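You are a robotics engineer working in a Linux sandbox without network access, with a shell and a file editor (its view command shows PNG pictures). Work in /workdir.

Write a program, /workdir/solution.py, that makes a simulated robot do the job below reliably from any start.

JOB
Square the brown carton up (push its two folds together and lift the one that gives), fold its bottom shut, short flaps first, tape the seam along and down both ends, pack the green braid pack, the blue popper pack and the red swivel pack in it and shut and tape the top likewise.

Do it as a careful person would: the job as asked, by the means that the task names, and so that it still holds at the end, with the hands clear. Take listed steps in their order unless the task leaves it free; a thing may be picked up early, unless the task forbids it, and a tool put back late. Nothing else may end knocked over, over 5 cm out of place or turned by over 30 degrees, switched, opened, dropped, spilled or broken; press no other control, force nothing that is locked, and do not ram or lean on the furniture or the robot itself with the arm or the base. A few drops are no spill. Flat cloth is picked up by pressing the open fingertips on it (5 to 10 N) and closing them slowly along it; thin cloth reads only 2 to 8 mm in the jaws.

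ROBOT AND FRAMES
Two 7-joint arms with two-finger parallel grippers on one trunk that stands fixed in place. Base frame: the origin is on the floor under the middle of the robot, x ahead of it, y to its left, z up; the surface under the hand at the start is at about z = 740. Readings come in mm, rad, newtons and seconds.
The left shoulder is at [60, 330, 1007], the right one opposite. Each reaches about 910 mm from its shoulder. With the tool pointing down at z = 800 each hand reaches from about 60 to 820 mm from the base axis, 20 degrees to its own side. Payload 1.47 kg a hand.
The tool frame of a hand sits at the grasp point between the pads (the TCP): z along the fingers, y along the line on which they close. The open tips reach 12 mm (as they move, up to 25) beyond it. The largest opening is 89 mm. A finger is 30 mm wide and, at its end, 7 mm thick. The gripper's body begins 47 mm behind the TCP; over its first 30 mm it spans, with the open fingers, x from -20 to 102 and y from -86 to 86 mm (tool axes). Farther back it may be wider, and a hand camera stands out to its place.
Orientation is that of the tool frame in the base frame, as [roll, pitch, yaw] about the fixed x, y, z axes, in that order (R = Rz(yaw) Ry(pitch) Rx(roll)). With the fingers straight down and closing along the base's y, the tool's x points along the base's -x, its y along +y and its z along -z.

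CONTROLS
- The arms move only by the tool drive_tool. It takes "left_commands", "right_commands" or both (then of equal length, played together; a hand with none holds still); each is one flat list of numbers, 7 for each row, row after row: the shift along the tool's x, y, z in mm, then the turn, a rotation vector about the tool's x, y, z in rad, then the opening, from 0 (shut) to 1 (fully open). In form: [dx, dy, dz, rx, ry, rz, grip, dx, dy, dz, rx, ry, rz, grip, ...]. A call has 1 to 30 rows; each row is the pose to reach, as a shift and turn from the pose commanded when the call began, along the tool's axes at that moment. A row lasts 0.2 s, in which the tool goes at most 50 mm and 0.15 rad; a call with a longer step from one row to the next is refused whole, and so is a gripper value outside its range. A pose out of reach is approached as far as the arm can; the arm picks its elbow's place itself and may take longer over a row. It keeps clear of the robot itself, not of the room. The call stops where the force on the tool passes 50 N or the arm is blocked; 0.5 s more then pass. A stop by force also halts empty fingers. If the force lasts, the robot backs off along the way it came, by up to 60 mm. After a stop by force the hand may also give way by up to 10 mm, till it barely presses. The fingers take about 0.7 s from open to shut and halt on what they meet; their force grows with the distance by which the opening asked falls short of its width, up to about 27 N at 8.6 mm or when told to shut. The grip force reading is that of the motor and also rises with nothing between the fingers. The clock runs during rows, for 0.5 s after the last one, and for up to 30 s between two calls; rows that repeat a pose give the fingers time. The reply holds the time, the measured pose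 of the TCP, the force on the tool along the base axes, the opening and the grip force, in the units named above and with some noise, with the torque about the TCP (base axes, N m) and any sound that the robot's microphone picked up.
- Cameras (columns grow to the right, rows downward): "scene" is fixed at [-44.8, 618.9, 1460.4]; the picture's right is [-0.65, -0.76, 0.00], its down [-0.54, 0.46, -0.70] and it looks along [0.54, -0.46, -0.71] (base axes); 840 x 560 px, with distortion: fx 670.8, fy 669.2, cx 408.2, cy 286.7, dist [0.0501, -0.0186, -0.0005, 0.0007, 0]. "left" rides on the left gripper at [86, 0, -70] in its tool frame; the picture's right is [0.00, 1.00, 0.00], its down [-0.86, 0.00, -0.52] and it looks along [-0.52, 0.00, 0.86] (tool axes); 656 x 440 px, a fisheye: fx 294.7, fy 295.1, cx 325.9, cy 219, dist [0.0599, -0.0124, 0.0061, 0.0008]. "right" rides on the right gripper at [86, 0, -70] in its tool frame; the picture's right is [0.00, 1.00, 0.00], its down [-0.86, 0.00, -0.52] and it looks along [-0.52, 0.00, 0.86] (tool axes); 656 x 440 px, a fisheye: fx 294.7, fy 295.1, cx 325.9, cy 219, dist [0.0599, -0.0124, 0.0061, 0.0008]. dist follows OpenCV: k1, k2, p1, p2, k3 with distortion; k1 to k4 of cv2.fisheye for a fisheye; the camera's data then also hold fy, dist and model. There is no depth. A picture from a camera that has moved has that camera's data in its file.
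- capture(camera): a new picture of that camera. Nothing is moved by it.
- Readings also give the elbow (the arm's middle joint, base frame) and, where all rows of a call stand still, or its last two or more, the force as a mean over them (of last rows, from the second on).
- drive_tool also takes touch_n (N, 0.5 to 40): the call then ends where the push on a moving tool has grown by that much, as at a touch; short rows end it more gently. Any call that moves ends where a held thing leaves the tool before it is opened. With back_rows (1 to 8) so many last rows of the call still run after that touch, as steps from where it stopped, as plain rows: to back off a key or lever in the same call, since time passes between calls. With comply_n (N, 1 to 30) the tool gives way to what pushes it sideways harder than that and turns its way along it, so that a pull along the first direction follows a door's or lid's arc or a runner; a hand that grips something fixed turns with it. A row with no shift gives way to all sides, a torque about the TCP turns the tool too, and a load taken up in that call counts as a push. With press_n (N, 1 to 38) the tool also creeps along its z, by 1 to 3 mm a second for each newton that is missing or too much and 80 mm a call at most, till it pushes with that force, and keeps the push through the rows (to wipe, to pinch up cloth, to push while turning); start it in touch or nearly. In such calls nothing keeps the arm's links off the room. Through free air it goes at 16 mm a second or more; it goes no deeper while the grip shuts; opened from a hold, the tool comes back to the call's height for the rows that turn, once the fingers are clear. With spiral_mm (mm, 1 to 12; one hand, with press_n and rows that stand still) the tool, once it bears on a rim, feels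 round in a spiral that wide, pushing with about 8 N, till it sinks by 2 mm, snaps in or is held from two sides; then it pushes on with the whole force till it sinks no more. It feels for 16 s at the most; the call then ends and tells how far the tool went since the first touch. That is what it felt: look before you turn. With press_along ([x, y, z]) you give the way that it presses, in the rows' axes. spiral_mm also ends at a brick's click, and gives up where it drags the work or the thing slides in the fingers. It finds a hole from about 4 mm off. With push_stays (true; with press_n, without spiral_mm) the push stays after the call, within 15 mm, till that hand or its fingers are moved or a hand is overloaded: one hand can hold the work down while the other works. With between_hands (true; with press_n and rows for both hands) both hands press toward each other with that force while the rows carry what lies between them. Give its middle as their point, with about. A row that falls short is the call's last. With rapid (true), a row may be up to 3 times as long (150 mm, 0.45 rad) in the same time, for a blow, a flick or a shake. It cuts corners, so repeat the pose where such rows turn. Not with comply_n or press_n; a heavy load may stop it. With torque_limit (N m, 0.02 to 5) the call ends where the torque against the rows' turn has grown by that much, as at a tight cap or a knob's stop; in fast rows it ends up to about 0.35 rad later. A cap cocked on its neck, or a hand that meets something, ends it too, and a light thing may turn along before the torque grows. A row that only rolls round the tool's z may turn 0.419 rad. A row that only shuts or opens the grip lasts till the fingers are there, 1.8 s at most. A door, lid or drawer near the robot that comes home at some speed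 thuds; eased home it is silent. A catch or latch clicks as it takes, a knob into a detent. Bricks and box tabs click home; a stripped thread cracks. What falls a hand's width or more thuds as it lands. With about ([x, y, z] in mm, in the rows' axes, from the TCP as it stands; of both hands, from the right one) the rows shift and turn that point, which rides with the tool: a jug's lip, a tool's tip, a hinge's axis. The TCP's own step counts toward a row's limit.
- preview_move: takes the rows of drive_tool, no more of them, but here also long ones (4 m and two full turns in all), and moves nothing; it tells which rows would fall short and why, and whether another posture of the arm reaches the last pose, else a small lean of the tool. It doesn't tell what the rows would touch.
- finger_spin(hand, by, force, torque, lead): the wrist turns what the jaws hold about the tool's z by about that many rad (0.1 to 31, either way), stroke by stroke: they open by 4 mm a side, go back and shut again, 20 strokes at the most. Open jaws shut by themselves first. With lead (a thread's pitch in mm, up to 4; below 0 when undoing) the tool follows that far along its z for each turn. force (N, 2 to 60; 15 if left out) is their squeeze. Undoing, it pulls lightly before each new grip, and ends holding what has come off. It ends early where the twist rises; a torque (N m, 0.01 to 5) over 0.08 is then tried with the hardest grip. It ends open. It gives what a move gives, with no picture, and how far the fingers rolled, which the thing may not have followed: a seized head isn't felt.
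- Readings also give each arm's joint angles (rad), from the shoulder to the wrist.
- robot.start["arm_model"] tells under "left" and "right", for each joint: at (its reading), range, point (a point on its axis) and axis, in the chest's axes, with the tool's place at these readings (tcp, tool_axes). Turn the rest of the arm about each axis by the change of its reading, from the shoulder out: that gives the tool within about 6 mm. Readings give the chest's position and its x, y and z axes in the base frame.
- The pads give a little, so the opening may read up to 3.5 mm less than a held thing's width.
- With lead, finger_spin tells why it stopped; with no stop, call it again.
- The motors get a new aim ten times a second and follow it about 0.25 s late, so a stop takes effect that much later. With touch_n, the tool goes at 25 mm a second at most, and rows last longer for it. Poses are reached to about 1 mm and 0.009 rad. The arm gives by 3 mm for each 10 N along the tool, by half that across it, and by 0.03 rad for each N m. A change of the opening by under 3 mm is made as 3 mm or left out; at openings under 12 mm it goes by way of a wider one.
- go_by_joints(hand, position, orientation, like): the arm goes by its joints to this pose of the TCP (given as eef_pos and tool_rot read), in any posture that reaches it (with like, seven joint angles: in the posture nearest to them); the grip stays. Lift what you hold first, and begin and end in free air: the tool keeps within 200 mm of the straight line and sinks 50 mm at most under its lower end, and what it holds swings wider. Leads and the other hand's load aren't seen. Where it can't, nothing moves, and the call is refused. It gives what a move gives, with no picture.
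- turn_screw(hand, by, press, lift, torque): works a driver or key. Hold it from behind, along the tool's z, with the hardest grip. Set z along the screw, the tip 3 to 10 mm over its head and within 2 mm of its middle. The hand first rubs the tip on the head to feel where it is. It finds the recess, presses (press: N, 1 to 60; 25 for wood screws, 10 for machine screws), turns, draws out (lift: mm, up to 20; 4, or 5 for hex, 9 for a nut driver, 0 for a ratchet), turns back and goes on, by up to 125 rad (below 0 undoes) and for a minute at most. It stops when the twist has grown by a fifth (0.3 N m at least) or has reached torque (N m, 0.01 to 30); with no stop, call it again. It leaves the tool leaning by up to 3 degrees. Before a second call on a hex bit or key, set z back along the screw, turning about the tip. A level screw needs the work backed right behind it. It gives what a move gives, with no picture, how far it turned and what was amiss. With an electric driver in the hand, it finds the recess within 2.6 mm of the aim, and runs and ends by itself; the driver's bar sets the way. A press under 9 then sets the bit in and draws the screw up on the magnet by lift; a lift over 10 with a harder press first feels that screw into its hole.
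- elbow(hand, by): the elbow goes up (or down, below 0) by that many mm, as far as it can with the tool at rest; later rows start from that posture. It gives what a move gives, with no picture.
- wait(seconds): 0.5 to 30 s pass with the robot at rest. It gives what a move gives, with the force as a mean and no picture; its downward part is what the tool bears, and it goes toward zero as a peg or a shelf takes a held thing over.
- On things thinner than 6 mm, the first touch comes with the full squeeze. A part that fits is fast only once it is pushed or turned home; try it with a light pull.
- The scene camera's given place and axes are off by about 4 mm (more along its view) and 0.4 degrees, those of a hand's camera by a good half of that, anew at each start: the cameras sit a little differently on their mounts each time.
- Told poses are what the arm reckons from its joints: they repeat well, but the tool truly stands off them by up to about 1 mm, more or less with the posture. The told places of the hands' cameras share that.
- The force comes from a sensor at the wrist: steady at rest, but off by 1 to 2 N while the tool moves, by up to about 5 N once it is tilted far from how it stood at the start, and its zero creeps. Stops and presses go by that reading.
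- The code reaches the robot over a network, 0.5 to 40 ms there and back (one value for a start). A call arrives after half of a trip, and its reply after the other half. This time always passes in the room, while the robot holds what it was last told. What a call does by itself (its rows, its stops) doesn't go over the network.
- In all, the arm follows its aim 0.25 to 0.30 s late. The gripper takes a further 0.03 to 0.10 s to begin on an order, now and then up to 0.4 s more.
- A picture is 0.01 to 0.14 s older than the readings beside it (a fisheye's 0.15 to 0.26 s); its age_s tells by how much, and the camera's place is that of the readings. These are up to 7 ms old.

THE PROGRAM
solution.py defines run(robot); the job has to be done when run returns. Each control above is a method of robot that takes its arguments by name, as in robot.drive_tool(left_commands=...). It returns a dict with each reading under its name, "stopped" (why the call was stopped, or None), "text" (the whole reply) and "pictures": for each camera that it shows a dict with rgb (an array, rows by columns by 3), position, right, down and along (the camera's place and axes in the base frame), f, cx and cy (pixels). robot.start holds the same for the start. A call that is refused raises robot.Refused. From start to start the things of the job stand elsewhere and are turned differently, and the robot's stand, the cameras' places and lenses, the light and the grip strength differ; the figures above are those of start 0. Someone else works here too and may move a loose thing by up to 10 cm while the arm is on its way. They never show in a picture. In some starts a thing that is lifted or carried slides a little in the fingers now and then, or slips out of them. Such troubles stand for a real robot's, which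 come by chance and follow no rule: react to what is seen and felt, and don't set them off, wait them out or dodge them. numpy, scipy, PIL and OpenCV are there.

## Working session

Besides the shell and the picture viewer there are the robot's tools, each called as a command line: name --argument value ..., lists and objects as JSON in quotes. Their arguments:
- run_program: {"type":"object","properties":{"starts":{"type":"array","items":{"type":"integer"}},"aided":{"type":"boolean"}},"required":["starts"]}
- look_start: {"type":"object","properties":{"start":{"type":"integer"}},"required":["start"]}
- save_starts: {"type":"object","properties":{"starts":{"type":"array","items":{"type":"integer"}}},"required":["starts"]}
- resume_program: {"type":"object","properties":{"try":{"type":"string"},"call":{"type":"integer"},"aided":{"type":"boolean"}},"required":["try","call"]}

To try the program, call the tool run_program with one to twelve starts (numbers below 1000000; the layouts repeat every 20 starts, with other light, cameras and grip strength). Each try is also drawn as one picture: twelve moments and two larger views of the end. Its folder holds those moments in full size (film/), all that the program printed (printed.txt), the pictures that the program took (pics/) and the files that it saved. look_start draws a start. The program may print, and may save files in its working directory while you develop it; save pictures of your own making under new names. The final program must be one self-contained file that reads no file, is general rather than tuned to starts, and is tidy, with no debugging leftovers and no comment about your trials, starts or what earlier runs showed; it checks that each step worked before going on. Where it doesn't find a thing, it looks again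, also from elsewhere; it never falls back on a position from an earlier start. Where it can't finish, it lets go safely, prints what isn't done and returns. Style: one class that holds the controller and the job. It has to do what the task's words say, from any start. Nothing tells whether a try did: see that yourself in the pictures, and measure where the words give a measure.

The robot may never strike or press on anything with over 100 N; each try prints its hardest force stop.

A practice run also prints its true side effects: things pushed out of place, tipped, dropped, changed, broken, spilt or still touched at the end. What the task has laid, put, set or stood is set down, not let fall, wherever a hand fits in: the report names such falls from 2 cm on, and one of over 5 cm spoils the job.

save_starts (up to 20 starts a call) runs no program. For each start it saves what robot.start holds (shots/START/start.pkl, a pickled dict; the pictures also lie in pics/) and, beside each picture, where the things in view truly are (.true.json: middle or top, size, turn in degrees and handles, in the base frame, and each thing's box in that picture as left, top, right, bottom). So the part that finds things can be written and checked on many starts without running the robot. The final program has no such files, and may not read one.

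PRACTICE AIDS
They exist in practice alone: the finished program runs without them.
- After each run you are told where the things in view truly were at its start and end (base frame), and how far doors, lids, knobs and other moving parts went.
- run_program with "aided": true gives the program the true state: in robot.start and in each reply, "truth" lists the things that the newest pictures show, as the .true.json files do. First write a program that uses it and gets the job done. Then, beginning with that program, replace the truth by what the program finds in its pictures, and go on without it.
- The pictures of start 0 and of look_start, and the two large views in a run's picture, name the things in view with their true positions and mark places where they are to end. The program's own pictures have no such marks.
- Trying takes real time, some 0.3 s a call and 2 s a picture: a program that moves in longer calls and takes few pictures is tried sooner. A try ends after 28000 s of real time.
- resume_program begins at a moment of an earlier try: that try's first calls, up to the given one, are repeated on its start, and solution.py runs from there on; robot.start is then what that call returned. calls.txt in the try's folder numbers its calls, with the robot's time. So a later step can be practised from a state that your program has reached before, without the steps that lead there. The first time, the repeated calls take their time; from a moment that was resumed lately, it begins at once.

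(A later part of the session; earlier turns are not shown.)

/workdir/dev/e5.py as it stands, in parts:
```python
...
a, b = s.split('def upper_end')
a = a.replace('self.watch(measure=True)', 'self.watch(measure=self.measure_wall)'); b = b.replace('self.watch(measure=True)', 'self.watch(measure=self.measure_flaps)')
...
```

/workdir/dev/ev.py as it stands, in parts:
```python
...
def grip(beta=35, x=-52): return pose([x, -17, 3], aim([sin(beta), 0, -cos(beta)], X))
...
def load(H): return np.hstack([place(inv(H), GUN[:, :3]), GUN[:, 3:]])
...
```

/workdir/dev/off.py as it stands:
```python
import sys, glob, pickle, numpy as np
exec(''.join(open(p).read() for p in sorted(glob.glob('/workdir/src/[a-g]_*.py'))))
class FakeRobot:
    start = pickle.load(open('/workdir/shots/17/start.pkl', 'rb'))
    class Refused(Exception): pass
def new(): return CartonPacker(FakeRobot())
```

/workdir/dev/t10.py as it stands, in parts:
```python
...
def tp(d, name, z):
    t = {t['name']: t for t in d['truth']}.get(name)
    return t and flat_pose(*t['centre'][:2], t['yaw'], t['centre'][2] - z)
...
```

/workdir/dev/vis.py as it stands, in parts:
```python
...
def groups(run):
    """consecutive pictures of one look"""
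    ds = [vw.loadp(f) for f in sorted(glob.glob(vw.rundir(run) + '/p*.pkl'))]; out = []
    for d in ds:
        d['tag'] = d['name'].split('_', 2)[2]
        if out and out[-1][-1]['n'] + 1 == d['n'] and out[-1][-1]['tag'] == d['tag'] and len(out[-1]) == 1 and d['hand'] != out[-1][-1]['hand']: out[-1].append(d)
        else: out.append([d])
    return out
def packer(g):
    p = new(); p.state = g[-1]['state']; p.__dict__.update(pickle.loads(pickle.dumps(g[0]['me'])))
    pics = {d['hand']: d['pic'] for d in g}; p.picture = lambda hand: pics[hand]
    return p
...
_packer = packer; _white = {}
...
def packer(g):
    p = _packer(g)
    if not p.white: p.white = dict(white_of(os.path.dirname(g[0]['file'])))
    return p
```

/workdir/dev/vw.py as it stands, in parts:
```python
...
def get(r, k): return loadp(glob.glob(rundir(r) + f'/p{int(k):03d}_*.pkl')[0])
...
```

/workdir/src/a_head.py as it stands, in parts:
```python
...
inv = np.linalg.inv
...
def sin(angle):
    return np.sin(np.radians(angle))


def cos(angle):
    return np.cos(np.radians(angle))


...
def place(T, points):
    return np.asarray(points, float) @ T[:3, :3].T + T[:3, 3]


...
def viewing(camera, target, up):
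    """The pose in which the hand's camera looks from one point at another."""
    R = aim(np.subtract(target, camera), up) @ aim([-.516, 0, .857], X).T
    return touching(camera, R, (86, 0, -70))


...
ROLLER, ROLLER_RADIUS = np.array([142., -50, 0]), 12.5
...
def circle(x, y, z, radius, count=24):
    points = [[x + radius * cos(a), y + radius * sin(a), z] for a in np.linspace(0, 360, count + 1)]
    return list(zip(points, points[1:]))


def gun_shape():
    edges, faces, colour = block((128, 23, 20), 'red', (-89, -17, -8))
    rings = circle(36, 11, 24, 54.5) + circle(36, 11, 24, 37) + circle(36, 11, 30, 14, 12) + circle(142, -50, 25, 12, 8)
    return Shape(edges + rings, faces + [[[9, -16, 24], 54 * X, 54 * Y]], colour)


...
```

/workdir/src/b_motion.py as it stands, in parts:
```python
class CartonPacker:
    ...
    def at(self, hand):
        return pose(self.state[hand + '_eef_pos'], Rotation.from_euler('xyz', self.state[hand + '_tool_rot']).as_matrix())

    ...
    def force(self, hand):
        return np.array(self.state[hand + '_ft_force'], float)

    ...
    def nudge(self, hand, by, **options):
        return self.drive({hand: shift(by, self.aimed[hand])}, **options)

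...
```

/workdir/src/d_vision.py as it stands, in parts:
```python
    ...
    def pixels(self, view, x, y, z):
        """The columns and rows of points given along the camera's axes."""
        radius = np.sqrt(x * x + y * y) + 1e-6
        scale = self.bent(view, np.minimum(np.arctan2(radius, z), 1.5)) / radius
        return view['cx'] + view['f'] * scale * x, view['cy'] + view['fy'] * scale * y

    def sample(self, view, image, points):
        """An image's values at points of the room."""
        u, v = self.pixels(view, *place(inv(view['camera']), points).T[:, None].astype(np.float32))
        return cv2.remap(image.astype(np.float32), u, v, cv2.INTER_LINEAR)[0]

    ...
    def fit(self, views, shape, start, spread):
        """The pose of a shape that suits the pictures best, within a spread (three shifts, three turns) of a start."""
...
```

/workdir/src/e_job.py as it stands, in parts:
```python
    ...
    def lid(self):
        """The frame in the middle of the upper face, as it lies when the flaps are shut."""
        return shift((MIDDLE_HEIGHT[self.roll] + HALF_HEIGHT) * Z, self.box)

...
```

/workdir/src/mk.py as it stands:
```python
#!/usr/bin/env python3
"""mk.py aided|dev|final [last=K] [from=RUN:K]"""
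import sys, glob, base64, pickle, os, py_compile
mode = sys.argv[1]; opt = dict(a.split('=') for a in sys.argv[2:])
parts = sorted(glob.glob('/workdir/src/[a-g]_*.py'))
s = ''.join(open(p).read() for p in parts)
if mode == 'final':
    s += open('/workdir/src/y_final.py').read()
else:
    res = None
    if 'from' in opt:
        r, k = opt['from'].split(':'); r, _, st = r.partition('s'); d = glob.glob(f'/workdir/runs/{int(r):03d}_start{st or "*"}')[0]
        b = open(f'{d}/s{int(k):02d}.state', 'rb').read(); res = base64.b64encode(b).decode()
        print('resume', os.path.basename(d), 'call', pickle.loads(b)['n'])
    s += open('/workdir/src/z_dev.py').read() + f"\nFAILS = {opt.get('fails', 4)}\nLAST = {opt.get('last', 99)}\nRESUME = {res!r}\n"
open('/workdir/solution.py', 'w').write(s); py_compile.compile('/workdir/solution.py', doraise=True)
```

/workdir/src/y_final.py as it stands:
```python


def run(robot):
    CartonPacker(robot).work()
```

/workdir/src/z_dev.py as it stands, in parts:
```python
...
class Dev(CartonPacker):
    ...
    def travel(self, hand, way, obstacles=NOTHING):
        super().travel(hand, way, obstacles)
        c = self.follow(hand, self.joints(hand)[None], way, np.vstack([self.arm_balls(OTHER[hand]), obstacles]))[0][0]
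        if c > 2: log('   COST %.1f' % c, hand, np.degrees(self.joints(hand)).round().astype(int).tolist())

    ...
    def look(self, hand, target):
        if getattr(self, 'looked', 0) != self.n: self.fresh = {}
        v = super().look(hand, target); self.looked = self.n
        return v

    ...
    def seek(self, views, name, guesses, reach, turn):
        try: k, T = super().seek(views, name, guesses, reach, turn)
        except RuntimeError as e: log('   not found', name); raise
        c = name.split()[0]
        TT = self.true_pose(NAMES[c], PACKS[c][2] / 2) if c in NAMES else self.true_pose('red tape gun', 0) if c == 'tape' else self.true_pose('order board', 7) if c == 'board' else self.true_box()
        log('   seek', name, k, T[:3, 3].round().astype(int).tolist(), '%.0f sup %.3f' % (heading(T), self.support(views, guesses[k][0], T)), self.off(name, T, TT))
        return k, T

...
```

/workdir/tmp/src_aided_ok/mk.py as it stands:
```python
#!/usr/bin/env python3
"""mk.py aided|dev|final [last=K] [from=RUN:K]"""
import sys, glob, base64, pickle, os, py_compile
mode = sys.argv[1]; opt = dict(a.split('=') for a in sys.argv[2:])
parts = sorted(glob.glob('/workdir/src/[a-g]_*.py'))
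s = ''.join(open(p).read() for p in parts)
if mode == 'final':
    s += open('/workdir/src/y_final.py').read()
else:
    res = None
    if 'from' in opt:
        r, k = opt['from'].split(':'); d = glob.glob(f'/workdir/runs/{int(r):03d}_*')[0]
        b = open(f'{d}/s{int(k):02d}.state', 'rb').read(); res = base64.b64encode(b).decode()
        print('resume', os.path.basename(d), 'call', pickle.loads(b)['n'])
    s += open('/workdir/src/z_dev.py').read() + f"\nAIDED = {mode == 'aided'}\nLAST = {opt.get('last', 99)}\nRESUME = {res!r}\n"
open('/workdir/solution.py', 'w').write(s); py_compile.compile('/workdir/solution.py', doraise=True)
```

```bash
cd /workdir/dev; cat vis.py t10.py; cat > g1.py <<'E'
from t10 import *
import sys
ims=[]
for run,k in (('41s12',31),('41s15',31)):
  for g in groups(run):
    if g[0]['tag']=='find_gun':
        p=packer(g); v=p.look('left',p.gun[:3,3]); T=p.seek([v],'g',[(gun_shape(),p.gun)],110,40)[1]
        for z in (24,):
            ys,xs=np.mgrid[80:-90:-.4,-170:190:.4]; P=np.stack([xs,ys,0*xs+z],-1).reshape(-1,3)
            im=np.stack([np.concatenate([p.sample(v,v['rgb'][...,c],place(T,P[k:k+20000])) for k in range(0,len(P),20000)]) for c in (2,1,0)],-1).reshape(*xs.shape,3)
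            im=np.clip(im*1.3,0,255).astype(np.uint8)
            for x in range(-160,190,20): im[:6,int((x+170)/.4)]=255
            for y in range(-80,81,20): im[min(int((80-y)/.4),len(im)-1),-6:]=255
            cv2.circle(im,(int(312/.4),int(130/.4)),int(12.5/.4),(0,255,0),1)
            ims.append(im)
        break
cv2.imwrite('/workdir/tmp/a.png',np.vstack(ims))
E
OMP_NUM_THREADS=1 python3 g1.py
```

```text
from off import *
import vw, cv2, os
time.sleep = lambda s: None
def groups(run):
    """consecutive pictures of one look"""
    ds = [vw.loadp(f) for f in sorted(glob.glob(vw.rundir(run) + '/p*.pkl'))]; out = []
    for d in ds:
        d['tag'] = d['name'].split('_', 2)[2]
        if out and out[-1][-1]['n'] + 1 == d['n'] and out[-1][-1]['tag'] == d['tag'] and len(out[-1]) == 1 and d['hand'] != out[-1][-1]['hand']: out[-1].append(d)
        else: out.append([d])
    return out
def packer(g):
    p = new(); p.state = g[-1]['state']; p.__dict__.update(pickle.loads(pickle.dumps(g[0]['me'])))
    pics = {d['hand']: d['pic'] for d in g}; p.picture = lambda hand: pics[hand]
    return p
def truths(g): return {t['name']: t for d in g for t in d['truth'] or []}
def true_box(g, roll, wall, flaps):
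    t = truths(g); flaps = {e: f.copy() for e, f in flaps.items()}
    for n in ('left wall', 'right wall'):
        if 'brown carton ' + n in t: wall = t['brown carton ' + n]['now']
    for end, e in ((-1, 'bottom'), (1, 'top')):
        for k, s in enumerate(('right', 'left', 'back', 'front')):
            if f'brown carton {s} {e} flap' in t: flaps[end][k] = t[f'brown carton {s} {e} flap']['now']
    if 'brown carton' in t: c = t['brown carton']; F = np.array(c['centre']); R = rot(Z, wrap(c['yaw'] + 90, 180)) @ rot(Y, roll)
    elif 'brown carton inside' in t: c = t['brown carton inside']; R = rot(Z, wrap(c['yaw'] + 90, 180)) @ rot(Y, roll); F = c['top'] - R @ [-86.7, 0, -44.3]
    else: return None, wall, flaps
    m = F + R @ [-1.7 - 85 * sin(wall), -85 * cos(wall), 0]
    return flat_pose(*m[:2], wrap(c['yaw'] + 90, 180)), wall, flaps
def draw(p, view, shape, T, col=(0, 255, 0), im=None, s=1, sp=5):
    if im is None:
        im = view['rgb'][..., ::-1].copy(); im[~view['clear']] = im[~view['clear']] // 2 + np.uint8([60, 0, 0])
        im = cv2.resize(im, None, fx=s, fy=s, interpolation=cv2.INTER_CUBIC)
    P, runs, w = p.marks(view, shape, T, sp); u, v = p.pixels(view, *place(inv(view['camera']) @ T, P).T)
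    for a, b in zip(u, v): cv2.circle(im, (int(round((a + .5) * s - .5)), int(round((b + .5) * s - .5))), 1 if s > 1 else 0, col, -1)
    return im
def mount_of(run):
    f = vw.rundir(run) + '/mount.pkl'
    if not os.path.exists(f):
        views = []
        for g in groups(run):
            p = packer(g)
            for d in g:
                if len(views) < 2 or d['n'] % 2: v = p.look(d['hand'], np.array([450, 100, 800.])); del v['edges'], v['tint']; views.append(v)
        p.calibrate(views[:18]); pickle.dump(p.mount, open(f, 'wb'))
    return pickle.load(open(f, 'rb'))
def mstr(m): return ' | '.join(str(np.append(m[h][:3, 3], np.degrees(Rotation.from_matrix(m[h][:3, :3]).as_rotvec())).round(2).tolist()) for h in HANDS)
_packer = packer; _white = {}
def white_of(folder):
    if folder not in _white:
        ds = [vw.loadp(sorted(glob.glob(f'{folder}/p*_{h}_*.pkl'))[0]) for h in HANDS]
        _white[folder] = {d['hand']: CartonPacker.neutral(np.log(cv2.GaussianBlur(d['pic']['rgb'].astype(np.float32), None, 1) + 6)) for d in ds}
    return _white[folder]
def packer(g):
    p = _packer(g)
    if not p.white: p.white = dict(white_of(os.path.dirname(g[0]['file'])))
    return p
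from vis import *
def tp(d, name, z):
    t = {t['name']: t for t in d['truth']}.get(name)
    return t and flat_pose(*t['centre'][:2], t['yaw'], t['centre'][2] - z)
def err(TT, T):
    if TT is None: return '(%.0f %.0f %.0f)' % (*T[:2, 3], heading(T))
    e = inv(TT) @ T; return '%.1f %.1f %.1f %.1f' % (*e[:3, 3], wrap(heading(e), 180))
if __name__ == '__main__':
    ims = []
    d = vw.get('40s0', 54); p = packer([d]); v = p.look('right', p.packs['green'][:3, 3])
    TT = tp(d, 'green braid pack', 15); sh = block(PACKS['green'], 'green')
    print('true', p.score([v], sh, TT), p.support([v], sh, TT), 'known', err(TT, p.packs['green']))
    for level in (BOARD, TABLE):
        T = p.fit([v], sh, flat_pose(*p.packs['green'][:2, 3], 0, level), (110, 110, 0, 0, 0, 90)); print(err(TT, T), p.score([v], sh, T), p.support([v], sh, T))
    B = tp(d, 'order board', 7); print('board', err(B, p.board)); T = p.fit([v], block(BOARD_SIZE, 'white'), p.board, (110, 110, 0, 0, 0, 30)); print(err(B, T), p.support([v], block(BOARD_SIZE, 'white'), T))
    ims.append(draw(p, v, sh, TT, s=1))
    for c in ('green', 'white'): ims.append(np.dstack([p.coloured(v, c) * 255] * 3).astype(np.uint8))
    d = vw.get('40s12', 32); p = packer([d]); v = p.look('left', p.gun[:3, 3]); TT = tp(d, 'red tape gun', 0); sh = gun_shape()
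    print('gun true', p.score([v], sh, TT), p.support([v], sh, TT), err(TT, p.gun))
    T = p.fit([v], sh, p.gun, (110, 110, 0, 0, 0, 40)); print(err(TT, T), p.score([v], sh, T), p.support([v], sh, T))
    im = draw(p, v, sh, TT, sp=3); ims.append(draw(p, v, sh, T, (255, 0, 255), im, sp=3))
    vw.tile(ims)
```

View /workdir/tmp/a.png

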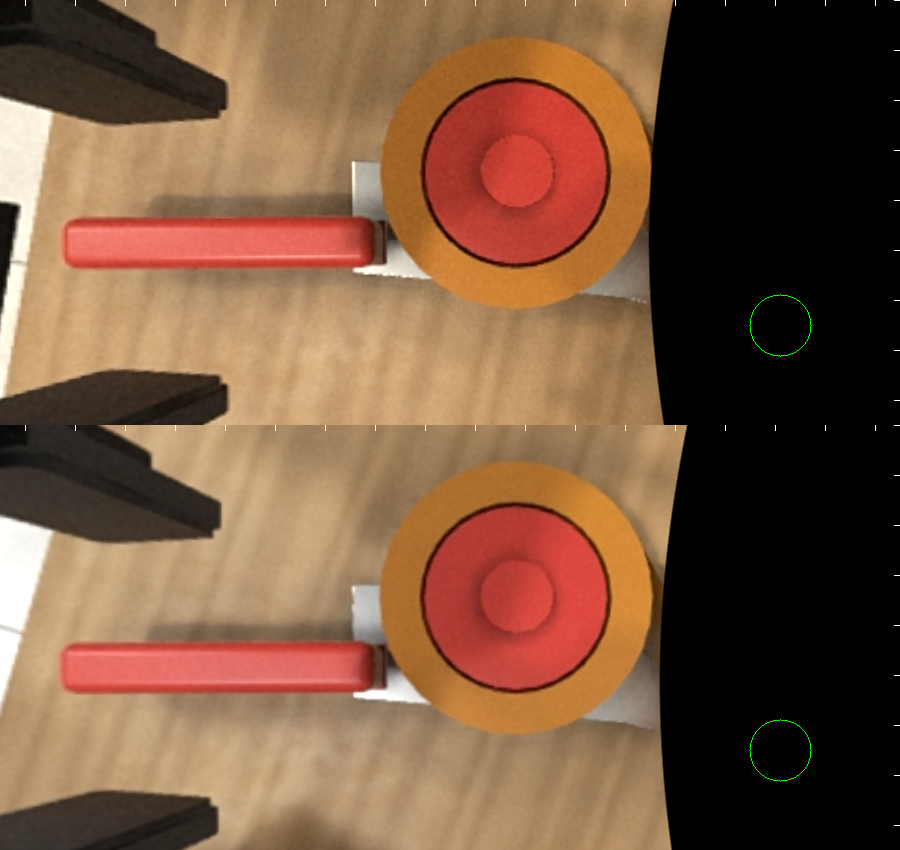

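```bash
cd /workdir/dev; cat > g1.py <<'E'
from t10 import *
import sys
def rect(p,v,T,z,box=(60,200,-90,60),s=.3):
    ys,xs=np.mgrid[box[3]:box[2]:-s,box[0]:box[1]:s]; P=np.stack([xs,ys,0*xs+z],-1).reshape(-1,3)
    im=np.stack([np.concatenate([p.sample(v,v['rgb'][...,c],place(T,P[k:k+20000])) for k in range(0,len(P),20000)]) for c in (2,1,0)],-1).reshape(*xs.shape,3)
    im=np.clip(im*1.3,0,255).astype(np.uint8)
    for x in range(box[0],box[1],10): im[:6 if x%50 else 14,int((x-box[0])/s)]=255
    for y in range(box[3],box[2],-10): im[min(int((box[3]-y)/s),len(im)-1),-6 if y%50 else -14:]=255
    cv2.circle(im,(int((142-box[0])/s),int((box[3]+50)/s)),int(12.5/s),(0,255,0),1)
    return im
if __name__=='__main__':
  ims=[]
  for run,k in (('41s12',7),('41s15',8),('41s18',6)):
    d=vw.get(run,k); p=packer([d]); p.mount=vw.get(run,20)['me']['mount']; T=tp(d,'red tape gun',0); v=p.look('left',T[:3,3]); T=p.fit([v],gun_shape(),T,(8,8,0,0,0,3))
    print(place(inv(T),v['camera'][:3,3]))
    ims.append(rect(p,v,T,24))
  cv2.imwrite('/workdir/tmp/a.png',np.hstack(ims))
E
OMP_NUM_THREADS=1 python3 g1.py
```

```text
[ -89.09415999 -123.93596606  473.56335412]Traceback (most recent call last):
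  File "/workdir/dev/g1.py", line 14, in <module>
    d=vw.get(run,k); p=packer([d]); p.mount=vw.get(run,20)['me']['mount']; T=tp(d,'red tape gun',0); v=p.look('left',T[:3,3]); T=p.fit([v],gun_shape(),T,(8,8,0,0,0,3))
                                                                                                                     ~^^^^^^
TypeError: 'NoneType' object is not subscriptable
```

View /workdir/tmp/a.png

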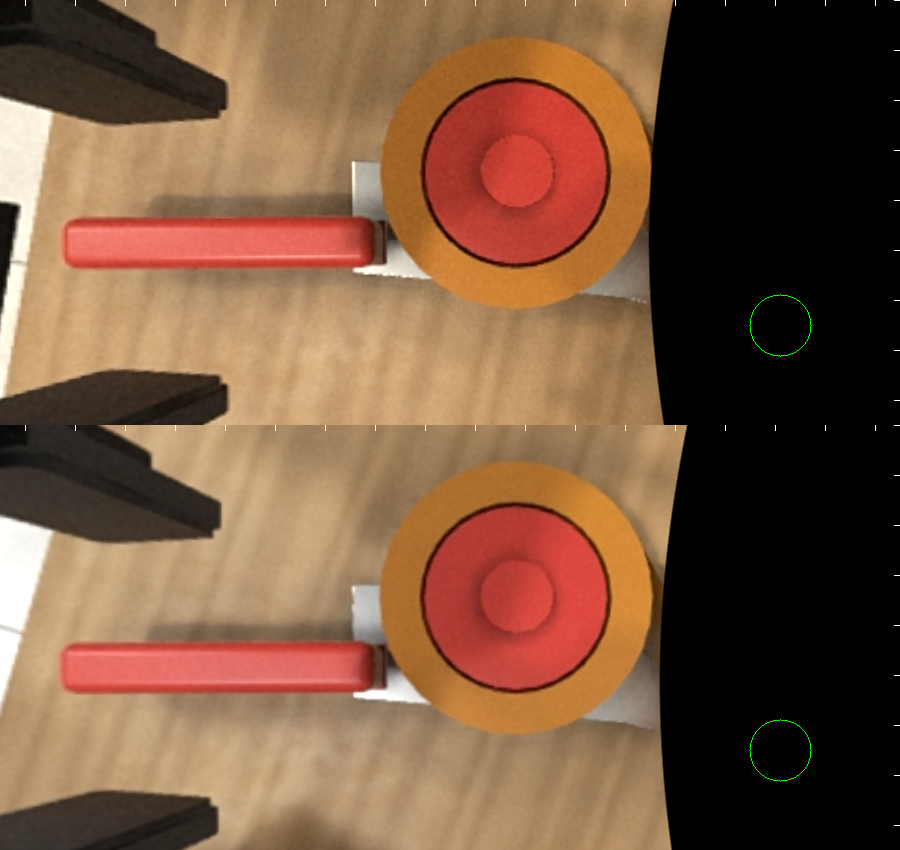

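```bash
cd /workdir/dev; python3 - <<'E'
s=open('g1.py').read()
s=s.replace("T=tp(d,'red tape gun',0);","T=vw.get(run,20)['me']['gun'];").replace("(('41s12',7),('41s15',8),('41s18',6))","(('41s12',8),('41s15',8),('41s7',8))")
open('g1.py','w').write(s)
E
OMP_NUM_THREADS=1 python3 g1.py && python3 -c "
import vw,cv2,numpy as np
a=cv2.imread('/workdir/tmp/a.png')
b=[vw.get('41s14',k)['pic']['rgb'][...,::-1] for k in (39,89)]
b=np.hstack(b); b=cv2.resize(b,(a.shape[1],b.shape[0]*a.shape[1]//b.shape[1]))
cv2.imwrite('/workdir/tmp/a.png',np.vstack([a,b]))"
```

```text
[  17.27757389 -204.30409496  523.15234462]
[-72.42605487 -77.78665774 530.73221733]
[ -53.76795296 -220.88959849  533.45136823]
```

View /workdir/tmp/a.png

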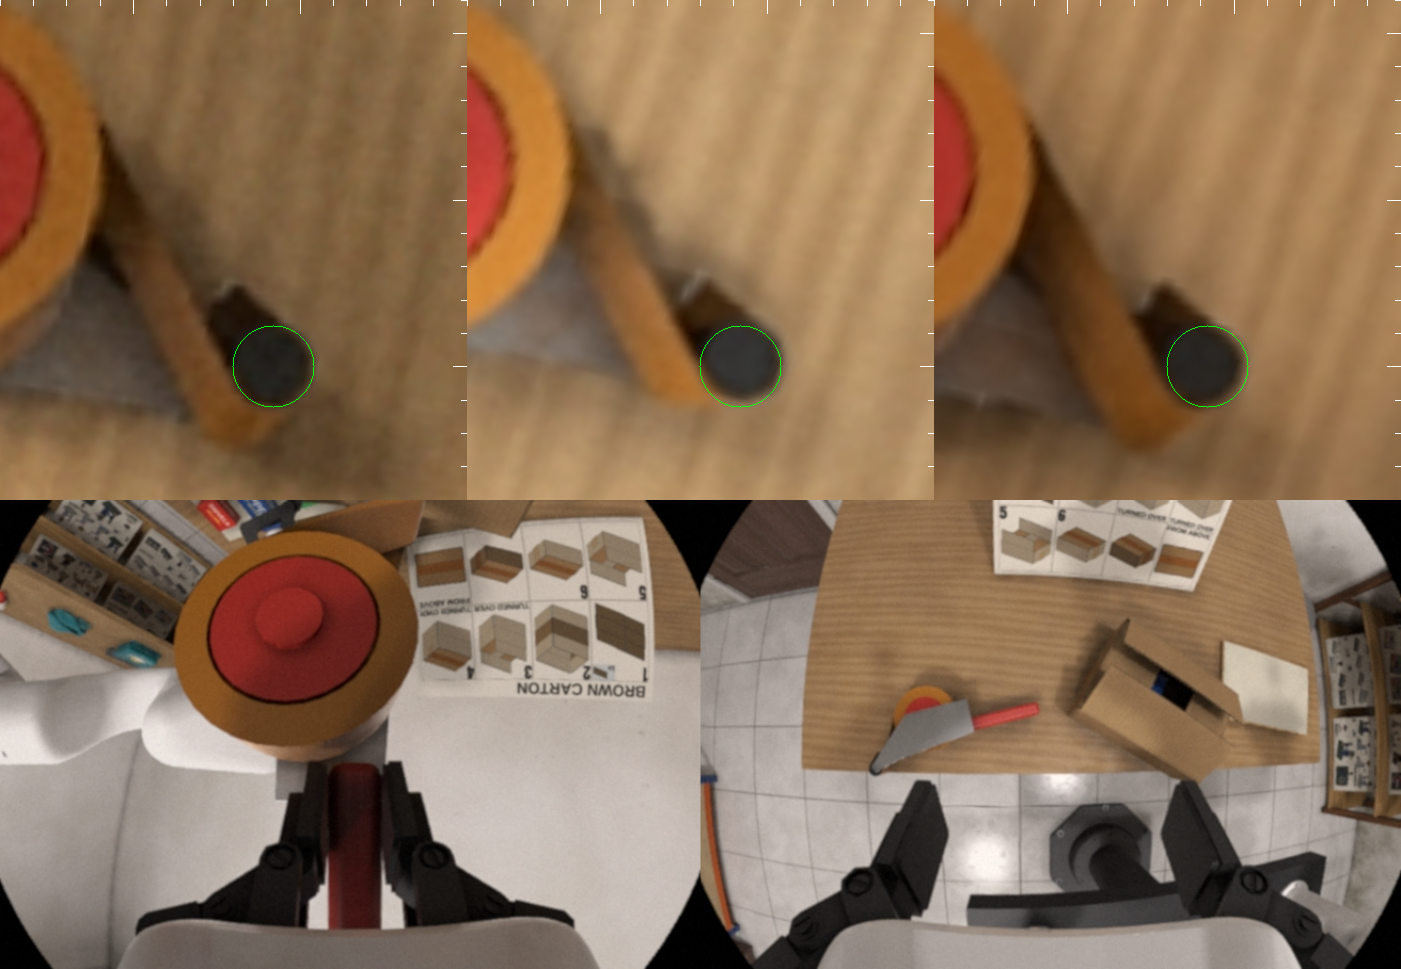

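```bash
cd /workdir; cp solution.py tmp/sol_041.py; cat > solution.py <<'E'
import numpy as np
from scipy.spatial.transform import Rotation
def run(robot):
    s = robot.start
    R = Rotation.from_euler('xyz', s['left_tool_rot']).as_matrix(); p0 = np.array(s['left_eef_pos'])
    seam = np.array([.5, .866, 0])
    for k in range(14):
        r = robot.drive_tool(left_commands=([*(R.T @ [0, 0, -3.])] + [0, 0, 0, 0]) * 2)
        f = np.array(r['left_ft_force']); d = np.array(r['left_eef_pos']) - p0
        print(k, 'dy %.1f dz %.1f' % (d @ seam, d[2]), 'fy %.1f fz %.1f fx %.1f' % (f @ seam, f[2], f @ [.866, -.5, 0]), r['left_opening'], np.round(r['left_ft_torque'], 2), 'rip' in r['text'])
E
```

```text
(no output)
```

resume_program --try "041_start14" --call 274

```text
start 14: the program ran to its end; ended at 477 s after 14 calls; force stops 0; side effects: parcel back bottom is still touched; tape gun is still touched; picture: runs/042_start14/film.png
truly, at the start (base frame, mm): brown carton middle [615.0, 285.0, 742.0], turned -90.0 degrees; green braid pack middle [609.0, -109.0, 769.0], turned -8.0 degrees; brown carton inside top [570.0, 285.0, 828.0], turned -90.0 degrees; blue popper pack middle [597.0, -198.0, 770.0], turned -8.0 degrees; red swivel pack middle [585.0, -287.0, 767.0], turned -8.0 degrees; brown carton front bottom flap middle [521.0, 285.0, 742.0], turned to 0.0 degrees (shut 90.0, open 0.0); brown carton left bottom flap middle [525.0, 320.0, 749.0], turned to 0.0 degrees (shut 90.0, open 0.0); brown carton back bottom flap middle [521.0, 115.0, 752.0], turned to 0.0 degrees (shut 90.0, open 0.0); brown carton left wall middle [615.0, 320.0, 749.0], turned to 2.0 degrees (shut 90.0, open 0.0); brown carton right bottom flap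 middle [525.0, 80.0, 745.0], turned to -0.0 degrees (shut 90.0, open 0.0); brown carton back wall middle [615.0, 115.0, 752.0], turned to 178.0 degrees (shut 90.0, open 0.0); order board middle [597.0, -198.0, 747.0], turned -8.0 degrees; brown carton left top flap middle [705.0, 320.0, 749.0], turned to 0.0 degrees (shut 90.0, open 0.0); brown carton front top flap middle [709.0, 285.0, 742.0], turned to 0.0 degrees (shut 90.0, open 0.0); brown carton back top flap middle [709.0, 115.0, 752.0], turned to 0.0 degrees (shut 90.0, open 0.0); red tape gun middle [625.0, 550.0, 769.0], turned 10.0 degrees
truly, at the end (base frame, mm): brown carton middle [468.0, 159.0, 876.0], turned -119.0 degrees; green braid pack middle [609.0, -109.0, 769.0], turned -8.0 degrees; brown carton inside top [544.0, 117.0, 921.0], turned -119.0 degrees; blue popper pack middle [597.0, -198.0, 770.0], turned -8.0 degrees; red swivel pack middle [585.0, -287.0, 767.0], turned -8.0 degrees; brown carton right bottom flap middle [507.0, 48.0, 923.0], turned to 90.0 degrees (shut 90.0, open 0.0); brown carton back bottom flap middle [583.0, 96.0, 927.0], turned to 90.3 degrees (shut 90.0, open 0.0); red tape gun middle [658.0, 340.0, 1015.0], turned -115.0 degrees; brown carton back wall middle [621.0, 76.0, 876.0], turned to 90.1 degrees (shut 90.0, open 0.0); brown carton right wall middle [486.0, 10.0, 876.0], turned to 89.9 degrees (shut 90.0, open 0.0); brown carton front bottom flap middle [506.0, 138.0, 927.0], turned to 90.2 degrees (shut 90.0, open 0.0); brown carton left bottom flap middle [582.0, 186.0, 923.0], turned to 90.0 degrees (shut 90.0, open 0.0); brown carton back top flap middle [619.0, 77.0, 783.0], turned to 2.4 degrees (shut 90.0, open 0.0); brown carton right top flap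 middle [486.0, 10.0, 786.0], turned to -0.1 degrees (shut 90.0, open 0.0); brown carton left wall middle [603.0, 224.0, 876.0], turned to 89.9 degrees (shut 90.0, open 0.0); brown carton front top flap middle [468.0, 159.0, 783.0], turned to -0.5 degrees (shut 90.0, open 0.0)
truly, parts that move: brown carton front bottom flap turns from 90 (shut) to 0 (open) degrees: 0 at the start, -2.6 to 90.3 on the way, 90.2 at the end; brown carton left bottom flap turns from 90 (shut) to 0 (open) degrees: 0 at the start, 0 to 124 on the way, 90 at the end; brown carton back bottom flap turns from 90 (shut) to 0 (open) degrees: 0 at the start, 0 to 90.3 on the way, 90.3 at the end; brown carton left wall turns from 90 (shut) to 0 (open) degrees: 2 at the start, 2 to 135 on the way, 89.9 at the end; brown carton right bottom flap turns from 90 (shut) to 0 (open) degrees: -0 at the start, -0.1 to 121.4 on the way, 90 at the end; brown carton back wall turns from 90 (shut) to 0 (open) degrees: 178 at the start, 45 to 178 on the way, 90.1 at the end; brown carton left top flap turns from 90 (shut) to 0 (open) degrees: 0 at the start, 0 to 0 on the way, 0 at the end; brown carton front top flap turns from 90 (shut) to 0 (open) degrees: 0 at the start, -0.9 to 3.9 on the way, -0.5 at the end
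0 dy 0.1 dz -2.3 fy 5.2 fz -3.1 fx -0.4 22.0 [ 0.76 -0.33  0.2 ] True
1 dy 1.1 dz -3.6 fy 7.2 fz 0.1 fx -0.9 22.0 [ 0.49 -0.17  0.15] True
2 dy 1.7 dz -4.8 fy 8.0 fz 2.1 fx -1.3 22.0 [ 0.29 -0.08  0.18] True
3 dy 3.0 dz -6.5 fy 9.5 fz 4.6 fx -1.6 22.0 [0.05 0.06 0.11] True
4 dy 4.1 dz -8.3 fy 11.0 fz 7.1 fx -1.4 22.0 [-0.2   0.14  0.15] True
5 dy 5.0 dz -9.8 fy 11.7 fz 9.1 fx -1.5 22.0 [-0.4   0.26  0.14] True
6 dy 6.3 dz -12.0 fy 13.4 fz 10.3 fx -2.0 22.0 [-0.56  0.29  0.15] True
7 dy 7.1 dz -13.4 fy 15.4 fz 13.3 fx -2.1 22.0 [-0.74  0.44  0.1 ] True
8 dy 8.3 dz -15.9 fy 16.0 fz 14.5 fx -2.4 22.3 [-0.89  0.47  0.17] True
9 dy 9.6 dz -18.2 fy 17.6 fz 16.2 fx -2.7 22.9 [-0.98  0.49  0.26] True
10 dy 10.9 dz -20.2 fy 19.3 fz 16.5 fx -1.6 23.2 [-1.08  0.44  0.32] True
11 dy 11.3 dz -22.6 fy 20.3 fz 17.0 fx -1.6 23.9 [-1.11  0.44  0.34] True
12 dy 12.2 dz -25.5 fy 21.5 fz 17.5 fx -1.4 24.5 [-1.14  0.41  0.46] True
13 dy 10.8 dz -30.0 fy 19.8 fz 14.9 fx -1.7 25.2 [-1.01  0.46  0.31] True
```

```bash
cd /workdir; cat > solution.py <<'E'
import numpy as np
from scipy.spatial.transform import Rotation
def run(robot):
    s = robot.start
    R = Rotation.from_euler('xyz', s['left_tool_rot']).as_matrix(); p0 = np.array(s['left_eef_pos'])
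    seam = np.array([.5, .866, 0]); fy = 5.5
    for k in range(14):
        r = robot.drive_tool(left_commands=([*(R.T @ ([0, 0, -3.] + seam * np.clip(1.2 * (fy - 5), -2, 4)))] + [0, 0, 0, 0]) * 2)
        f = np.array(r['left_ft_force']); d = np.array(r['left_eef_pos']) - p0; fy = f @ seam
        print(k, 'dy %.1f dz %.1f' % (d @ seam, d[2]), 'fy %.1f fz %.1f fx %.1f' % (f @ seam, f[2], f @ [.866, -.5, 0]), r['left_opening'], 'rip' in r['text'])
E
python3 - <<'E'
import cv2,glob
print(glob.glob('/workdir/runs/042_start14/film/*'))
E
```

```text
['/workdir/runs/042_start14/film/02_52s.png', '/workdir/runs/042_start14/film/08_249s.png', '/workdir/runs/042_start14/film/05_133s.png', '/workdir/runs/042_start14/film/03_76s.png', '/workdir/runs/042_start14/film/09_309s.png', '/workdir/runs/042_start14/film/11_477s.png', '/workdir/runs/042_start14/film/00_0s.png', '/workdir/runs/042_start14/film/04_105s.png', '/workdir/runs/042_start14/film/06_159s.png', '/workdir/runs/042_start14/film/01_22s.png', '/workdir/runs/042_start14/film/10_382s.png', '/workdir/runs/042_start14/film/07_198s.png']
```

resume_program --try "041_start14" --call 274

```text
start 14: the program ran to its end; ended at 477 s after 14 calls; force stops 0; side effects: parcel back bottom is still touched; tape gun is still touched; picture: runs/043_start14/film.png
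truly, at the start (base frame, mm): brown carton middle [615.0, 285.0, 742.0], turned -90.0 degrees; green braid pack middle [609.0, -109.0, 769.0], turned -8.0 degrees; brown carton inside top [570.0, 285.0, 828.0], turned -90.0 degrees; blue popper pack middle [597.0, -198.0, 770.0], turned -8.0 degrees; red swivel pack middle [585.0, -287.0, 767.0], turned -8.0 degrees; brown carton front bottom flap middle [521.0, 285.0, 742.0], turned to 0.0 degrees (shut 90.0, open 0.0); brown carton left bottom flap middle [525.0, 320.0, 749.0], turned to 0.0 degrees (shut 90.0, open 0.0); brown carton back bottom flap middle [521.0, 115.0, 752.0], turned to 0.0 degrees (shut 90.0, open 0.0); brown carton left wall middle [615.0, 320.0, 749.0], turned to 2.0 degrees (shut 90.0, open 0.0); brown carton right bottom flap middle [525.0, 80.0, 745.0], turned to -0.0 degrees (shut 90.0, open 0.0); brown carton back wall middle [615.0, 115.0, 752.0], turned to 178.0 degrees (shut 90.0, open 0.0); order board middle [597.0, -198.0, 747.0], turned -8.0 degrees; brown carton left top flap middle [705.0, 320.0, 749.0], turned to 0.0 degrees (shut 90.0, open 0.0); brown carton front top flap middle [709.0, 285.0, 742.0], turned to 0.0 degrees (shut 90.0, open 0.0); brown carton back top flap middle [709.0, 115.0, 752.0], turned to 0.0 degrees (shut 90.0, open 0.0); red tape gun middle [625.0, 550.0, 769.0], turned 10.0 degrees
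truly, at the end (base frame, mm): brown carton middle [471.0, 165.0, 876.0], turned -120.0 degrees; green braid pack middle [609.0, -109.0, 769.0], turned -8.0 degrees; brown carton inside top [547.0, 122.0, 921.0], turned -120.0 degrees; blue popper pack middle [597.0, -198.0, 770.0], turned -8.0 degrees; red swivel pack middle [585.0, -287.0, 767.0], turned -8.0 degrees; brown carton right bottom flap middle [508.0, 53.0, 923.0], turned to 90.0 degrees (shut 90.0, open 0.0); brown carton back bottom flap middle [585.0, 100.0, 927.0], turned to 90.3 degrees (shut 90.0, open 0.0); red tape gun middle [665.0, 345.0, 1011.0], turned -116.0 degrees; brown carton back wall middle [622.0, 78.0, 876.0], turned to 90.1 degrees (shut 90.0, open 0.0); brown carton right wall middle [486.0, 16.0, 876.0], turned to 89.9 degrees (shut 90.0, open 0.0); brown carton front bottom flap middle [509.0, 143.0, 927.0], turned to 90.2 degrees (shut 90.0, open 0.0); brown carton left bottom flap middle [586.0, 190.0, 923.0], turned to 90.0 degrees (shut 90.0, open 0.0); brown carton back top flap middle [621.0, 79.0, 783.0], turned to 1.7 degrees (shut 90.0, open 0.0); brown carton right top flap middle [486.0, 16.0, 787.0], turned to -0.1 degrees (shut 90.0, open 0.0); brown carton left wall middle [607.0, 227.0, 876.0], turned to 89.9 degrees (shut 90.0, open 0.0); brown carton left top flap middle [607.0, 227.0, 787.0], turned to 0.0 degrees (shut 90.0, open 0.0)
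truly, parts that move: brown carton front bottom flap turns from 90 (shut) to 0 (open) degrees: 0 at the start, 0 to 90.3 on the way, 90.2 at the end; brown carton left bottom flap turns from 90 (shut) to 0 (open) degrees: 0 at the start, 0 to 90 on the way, 90 at the end; brown carton back bottom flap turns from 90 (shut) to 0 (open) degrees: 0 at the start, 0 to 90.3 on the way, 90.3 at the end; brown carton left wall turns from 90 (shut) to 0 (open) degrees: 2 at the start, 2 to 89.9 on the way, 89.9 at the end; brown carton right bottom flap turns from 90 (shut) to 0 (open) degrees: -0 at the start, -0 to 90 on the way, 90 at the end; brown carton back wall turns from 90 (shut) to 0 (open) degrees: 178 at the start, 90.1 to 178 on the way, 90.1 at the end; brown carton left top flap turns from 90 (shut) to 0 (open) degrees: 0 at the start, 0 to 0 on the way, 0 at the end; brown carton front top flap turns from 90 (shut) to 0 (open) degrees: 0 at the start, -0.4 to 0 on the way, -0.1 at the end
0 dy 0.3 dz -2.6 fy 4.5 fz -3.4 fx -0.4 22.0 True
1 dy 1.0 dz -3.4 fy 6.9 fz -0.6 fx -0.7 22.0 True
2 dy 2.7 dz -6.0 fy 6.5 fz 1.8 fx -1.3 22.0 True
3 dy 4.2 dz -7.9 fy 6.9 fz 4.3 fx -1.6 22.0 True
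4 dy 6.0 dz -10.4 fy 5.7 fz 4.6 fx -1.0 22.0 True
5 dy 7.4 dz -12.5 fy 6.1 fz 5.9 fx -1.0 22.0 True
6 dy 8.7 dz -14.7 fy 6.5 fz 7.1 fx -1.6 22.0 True
7 dy 10.0 dz -16.9 fy 7.1 fz 8.7 fx -1.3 22.3 True
8 dy 12.0 dz -20.1 fy 6.4 fz 9.1 fx -1.5 22.9 True
9 dy 13.6 dz -22.9 fy 6.1 fz 9.1 fx -1.4 23.2 True
10 dy 14.6 dz -25.1 fy 6.5 fz 9.3 fx -0.4 23.6 True
11 dy 16.3 dz -28.6 fy 6.4 fz 9.3 fx 0.0 24.5 True
12 dy 17.9 dz -31.9 fy 6.3 fz 9.0 fx 0.5 25.2 True
13 dy 19.3 dz -34.8 fy 5.9 fz 8.1 fx 0.5 25.6 True
```

View /workdir/runs/043_start14/film/11_477s.png

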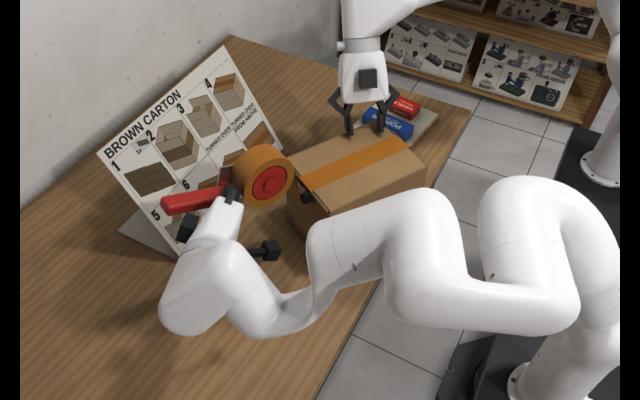

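```bash
cd /workdir; python3 -c "
import cv2
a=cv2.imread('runs/043_start14/film.png'); print(a.shape)"; ls runs/043_start14 runs/043_start14/pics | head -30; cat dev/crop.py
```

```text
(1000, 1280, 3)
runs/043_start14:
calls.txt
film
film.png
printed.txt
solution.py
import sys
from tools import *
ps = load()
P = np.array([float(a) for a in sys.argv[1].split(',')]); half = int(sys.argv[2]); cols = int(sys.argv[3])
ims = []
for k in [int(a) for a in sys.argv[4:]]:
    p = ps[k - 1]['pic']; u, v = project(p, P)
    s = 1400 // cols if cols > 2 else 640
    M = np.array([[s / 2 / half, 0, s / 2 - u * s / 2 / half], [0, s / 2 / half, s / 2 - v * s / 2 / half]])
    im = cv2.warpAffine(p['rgb'][..., ::-1].copy(), M, (s, s), flags=cv2.INTER_CUBIC)
    cv2.putText(im, ps[k - 1]['name'], (4, 16), 0, .55, (0, 255, 255), 2); ims.append(im)
tile(ims, cols)ls: cannot access 'runs/043_start14/pics': No such file or directory
```

```bash
cd /workdir/src; python3 - <<'E'
s=open('mk.py').read()
s=s.replace("    s += open('/workdir/src/z_dev.py')", """    if 'pic' in opt:
        r, k = opt['pic'].split(':'); r, _, st = r.partition('s'); d = glob.glob(f'/workdir/runs/{int(r):03d}_start{st or "*"}')[0]
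        p = pickle.load(open(glob.glob(f'{d}/p{int(k):03d}_*.pkl')[0], 'rb')); me = dict(p['me'], k=int(opt.get('k', 0)))
        me['n'] = int(opt.get('call', p['n'])); del me['aimed']; res = base64.b64encode(pickle.dumps(me)).decode(); print('resume', os.path.basename(d), 'call', me['n'])
    s += open('/workdir/src/z_dev.py')""")
s=s.replace("open('/workdir/solution.py', 'w')", "if 'exp' in opt: s += open(opt['exp']).read()\nopen('/workdir/solution.py', 'w')")
open('mk.py','w').write(s)
E
cat > ../dev/x1.py <<'E'
def run(robot):
    p = Dev(robot); p.white = {}
    seam = p.box[:3, 1]
    p.nudge('left', 3 * seam)
    p.nudge('right', 60 * Z, step=10)
    p.grip['right'] = 1
    for cam in ([-110, 10, 110], [-170, 60, 40]):
        p.travel('right', [viewing(place(p.lid(), cam), place(p.lid(), [0, 130, -10]), Z)]); p.look('right', p.lid()[:3, 3])
        time.sleep(.3); print(place(inv(p.lid()), place(p.at('left') @ inv(p.gun_grasp), ROLLER)), p.force('left'))
E
./mk.py dev pic=41s14:39 call=274 exp=../dev/x1.py
```

```text
resume 041_start14 call 274
```

resume_program --try "041_start14" --call 274

```text
start 14: the program crashed; ended at 473 s after 8 calls; force stops 1, the hardest at 61 N; side effects: tape gun is still touched; parcel front bottom is still touched; picture: runs/044_start14/film.png
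truly, at the start (base frame, mm): brown carton middle [615.0, 285.0, 742.0], turned -90.0 degrees; green braid pack middle [609.0, -109.0, 769.0], turned -8.0 degrees; brown carton inside top [570.0, 285.0, 828.0], turned -90.0 degrees; blue popper pack middle [597.0, -198.0, 770.0], turned -8.0 degrees; red swivel pack middle [585.0, -287.0, 767.0], turned -8.0 degrees; brown carton front bottom flap middle [521.0, 285.0, 742.0], turned to 0.0 degrees (shut 90.0, open 0.0); brown carton left bottom flap middle [525.0, 320.0, 749.0], turned to 0.0 degrees (shut 90.0, open 0.0); brown carton back bottom flap middle [521.0, 115.0, 752.0], turned to 0.0 degrees (shut 90.0, open 0.0); brown carton left wall middle [615.0, 320.0, 749.0], turned to 2.0 degrees (shut 90.0, open 0.0); brown carton right bottom flap middle [525.0, 80.0, 745.0], turned to -0.0 degrees (shut 90.0, open 0.0); brown carton back wall middle [615.0, 115.0, 752.0], turned to 178.0 degrees (shut 90.0, open 0.0); order board middle [597.0, -198.0, 747.0], turned -8.0 degrees; brown carton left top flap middle [705.0, 320.0, 749.0], turned to 0.0 degrees (shut 90.0, open 0.0); brown carton front top flap middle [709.0, 285.0, 742.0], turned to 0.0 degrees (shut 90.0, open 0.0); brown carton back top flap middle [709.0, 115.0, 752.0], turned to 0.0 degrees (shut 90.0, open 0.0); red tape gun middle [625.0, 550.0, 769.0], turned 10.0 degrees
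truly, at the end (base frame, mm): brown carton middle [453.0, 200.0, 876.0], turned -132.0 degrees; green braid pack middle [609.0, -109.0, 769.0], turned -8.0 degrees; brown carton inside top [516.0, 142.0, 921.0], turned -132.0 degrees; blue popper pack middle [597.0, -198.0, 770.0], turned -8.0 degrees; red swivel pack middle [585.0, -287.0, 767.0], turned -8.0 degrees; brown carton left bottom flap middle [570.0, 200.0, 923.0], turned to 90.0 degrees (shut 90.0, open 0.0); brown carton front bottom flap middle [484.0, 171.0, 927.0], turned to 90.3 degrees (shut 90.0, open 0.0); red tape gun middle [657.0, 334.0, 1037.0], turned -114.0 degrees; brown carton left wall middle [599.0, 231.0, 877.0], turned to 89.8 degrees (shut 90.0, open 0.0); brown carton back bottom flap middle [549.0, 112.0, 927.0], turned to 90.3 degrees (shut 90.0, open 0.0); brown carton right bottom flap middle [463.0, 83.0, 923.0], turned to 90.0 degrees (shut 90.0, open 0.0); brown carton back wall middle [581.0, 83.0, 877.0], turned to 90.2 degrees (shut 90.0, open 0.0); brown carton front top flap middle [457.0, 196.0, 783.0], turned to 6.4 degrees (shut 90.0, open 0.0); brown carton left top flap middle [599.0, 231.0, 787.0], turned to 0.4 degrees (shut 90.0, open 0.0); carton leaflet middle [905.0, 200.0, 873.0], turned -90.0 degrees
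truly, parts that move: brown carton front bottom flap turns from 90 (shut) to 0 (open) degrees: 0 at the start, 0 to 90.3 on the way, 90.3 at the end; brown carton left bottom flap turns from 90 (shut) to 0 (open) degrees: 0 at the start, 0 to 90 on the way, 90 at the end; brown carton back bottom flap turns from 90 (shut) to 0 (open) degrees: 0 at the start, 0 to 90.3 on the way, 90.3 at the end; brown carton left wall turns from 90 (shut) to 0 (open) degrees: 2 at the start, 2 to 89.8 on the way, 89.8 at the end; brown carton right bottom flap turns from 90 (shut) to 0 (open) degrees: -0 at the start, -0 to 90 on the way, 90 at the end; brown carton back wall turns from 90 (shut) to 0 (open) degrees: 178 at the start, 90.2 to 178 on the way, 90.2 at the end; brown carton left top flap turns from 90 (shut) to 0 (open) degrees: 0 at the start, 0 to 0.4 on the way, 0.4 at the end; brown carton front top flap turns from 90 (shut) to 0 (open) degrees: 0 at the start, -0.1 to 6.4 on the way, 6.4 at the end
[  0.88852848 131.74707089  -4.13348406] [-0.6 -0.2 -4.1]
Traceback (most recent call last):
  File "solution.py", line 1636, in run
    p.travel('right', [viewing(place(p.lid(), cam), place(p.lid(), [0, 130, -10]), Z)]); p.look('right', p.lid()[:3, 3])
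    ~~~~~~~~^^^^^^^^^^^^^^^^^^^^^^^^^^^^^^^^^^^^^^^^^^^^^^^^^^^^^^^^^^^^^^^^^^^^^^^^^^^
  File "solution.py", line 1480, in travel
    super().travel(hand, way, obstacles)
    ~~~~~~~~~~~~~~^^^^^^^^^^^^^^^^^^^^^^
  File "solution.py", line 339, in travel
    self.drive({hand: way[0]})
    ~~~~~~~~~~^^^^^^^^^^^^^^^^
  File "solution.py", line 281, in drive
    raise RuntimeError('a move was stopped: ' + stop)
RuntimeError: a move was stopped: stopped in row 5 (right hand): the force on the tool passed its limit at 61 N (the readings are from after the stop); the commanded pose is now the measured one
```

```bash
cd /workdir/dev; cat > g2.py <<'E'
from t10 import *
d=vw.get('44s14',1); p=packer([d]) if d['me']['white'] else None
v=p.look('right',p.lid()[:3,3])
G=p.at('left')@inv(p.gun_grasp)
im=cv2.resize(v['rgb'][...,::-1],None,fx=4,fy=4,interpolation=cv2.INTER_CUBIC)
def dot(P,c):
    u,w=p.pixels(v,*place(inv(v['camera']),P).T)
    for a,b in zip(u,w): cv2.circle(im,(int(a*4+2),int(b*4+2)),2,c,-1)
    return u,w
u,w=dot(place(G,[[142+12.5*cos(a),-50+12.5*sin(a),25] for a in range(0,360,20)]),(0,255,0))
dot(place(G,[[36+54.5*cos(a),11+54.5*sin(a),24] for a in range(0,360,10)]),(0,255,0))
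dot(place(p.lid(),[[x,123.3,0] for x in range(-88,89,8)]),(255,0,255))
c=np.array([u.mean(),w.mean()]).astype(int)*4
cv2.imwrite('/workdir/tmp/a.png',np.clip(im[max(c[1]-450,0):c[1]+250,max(c[0]-550,0):c[0]+450]*1.5,0,255))
E
python3 - <<'E'
import re
s=open('/workdir/dev/g2.py').read().replace("p=packer([d]) if d['me']['white'] else None","import vis; p=vis._packer([d])")
open('/workdir/dev/g2.py','w').write(s)
E
OMP_NUM_THREADS=1 python3 g2.py
```

```text
[ WARN:0@0.680] global loadsave.cpp:1063 imwrite_ Unsupported depth image for selected encoder is fallbacked to CV_8U.
```

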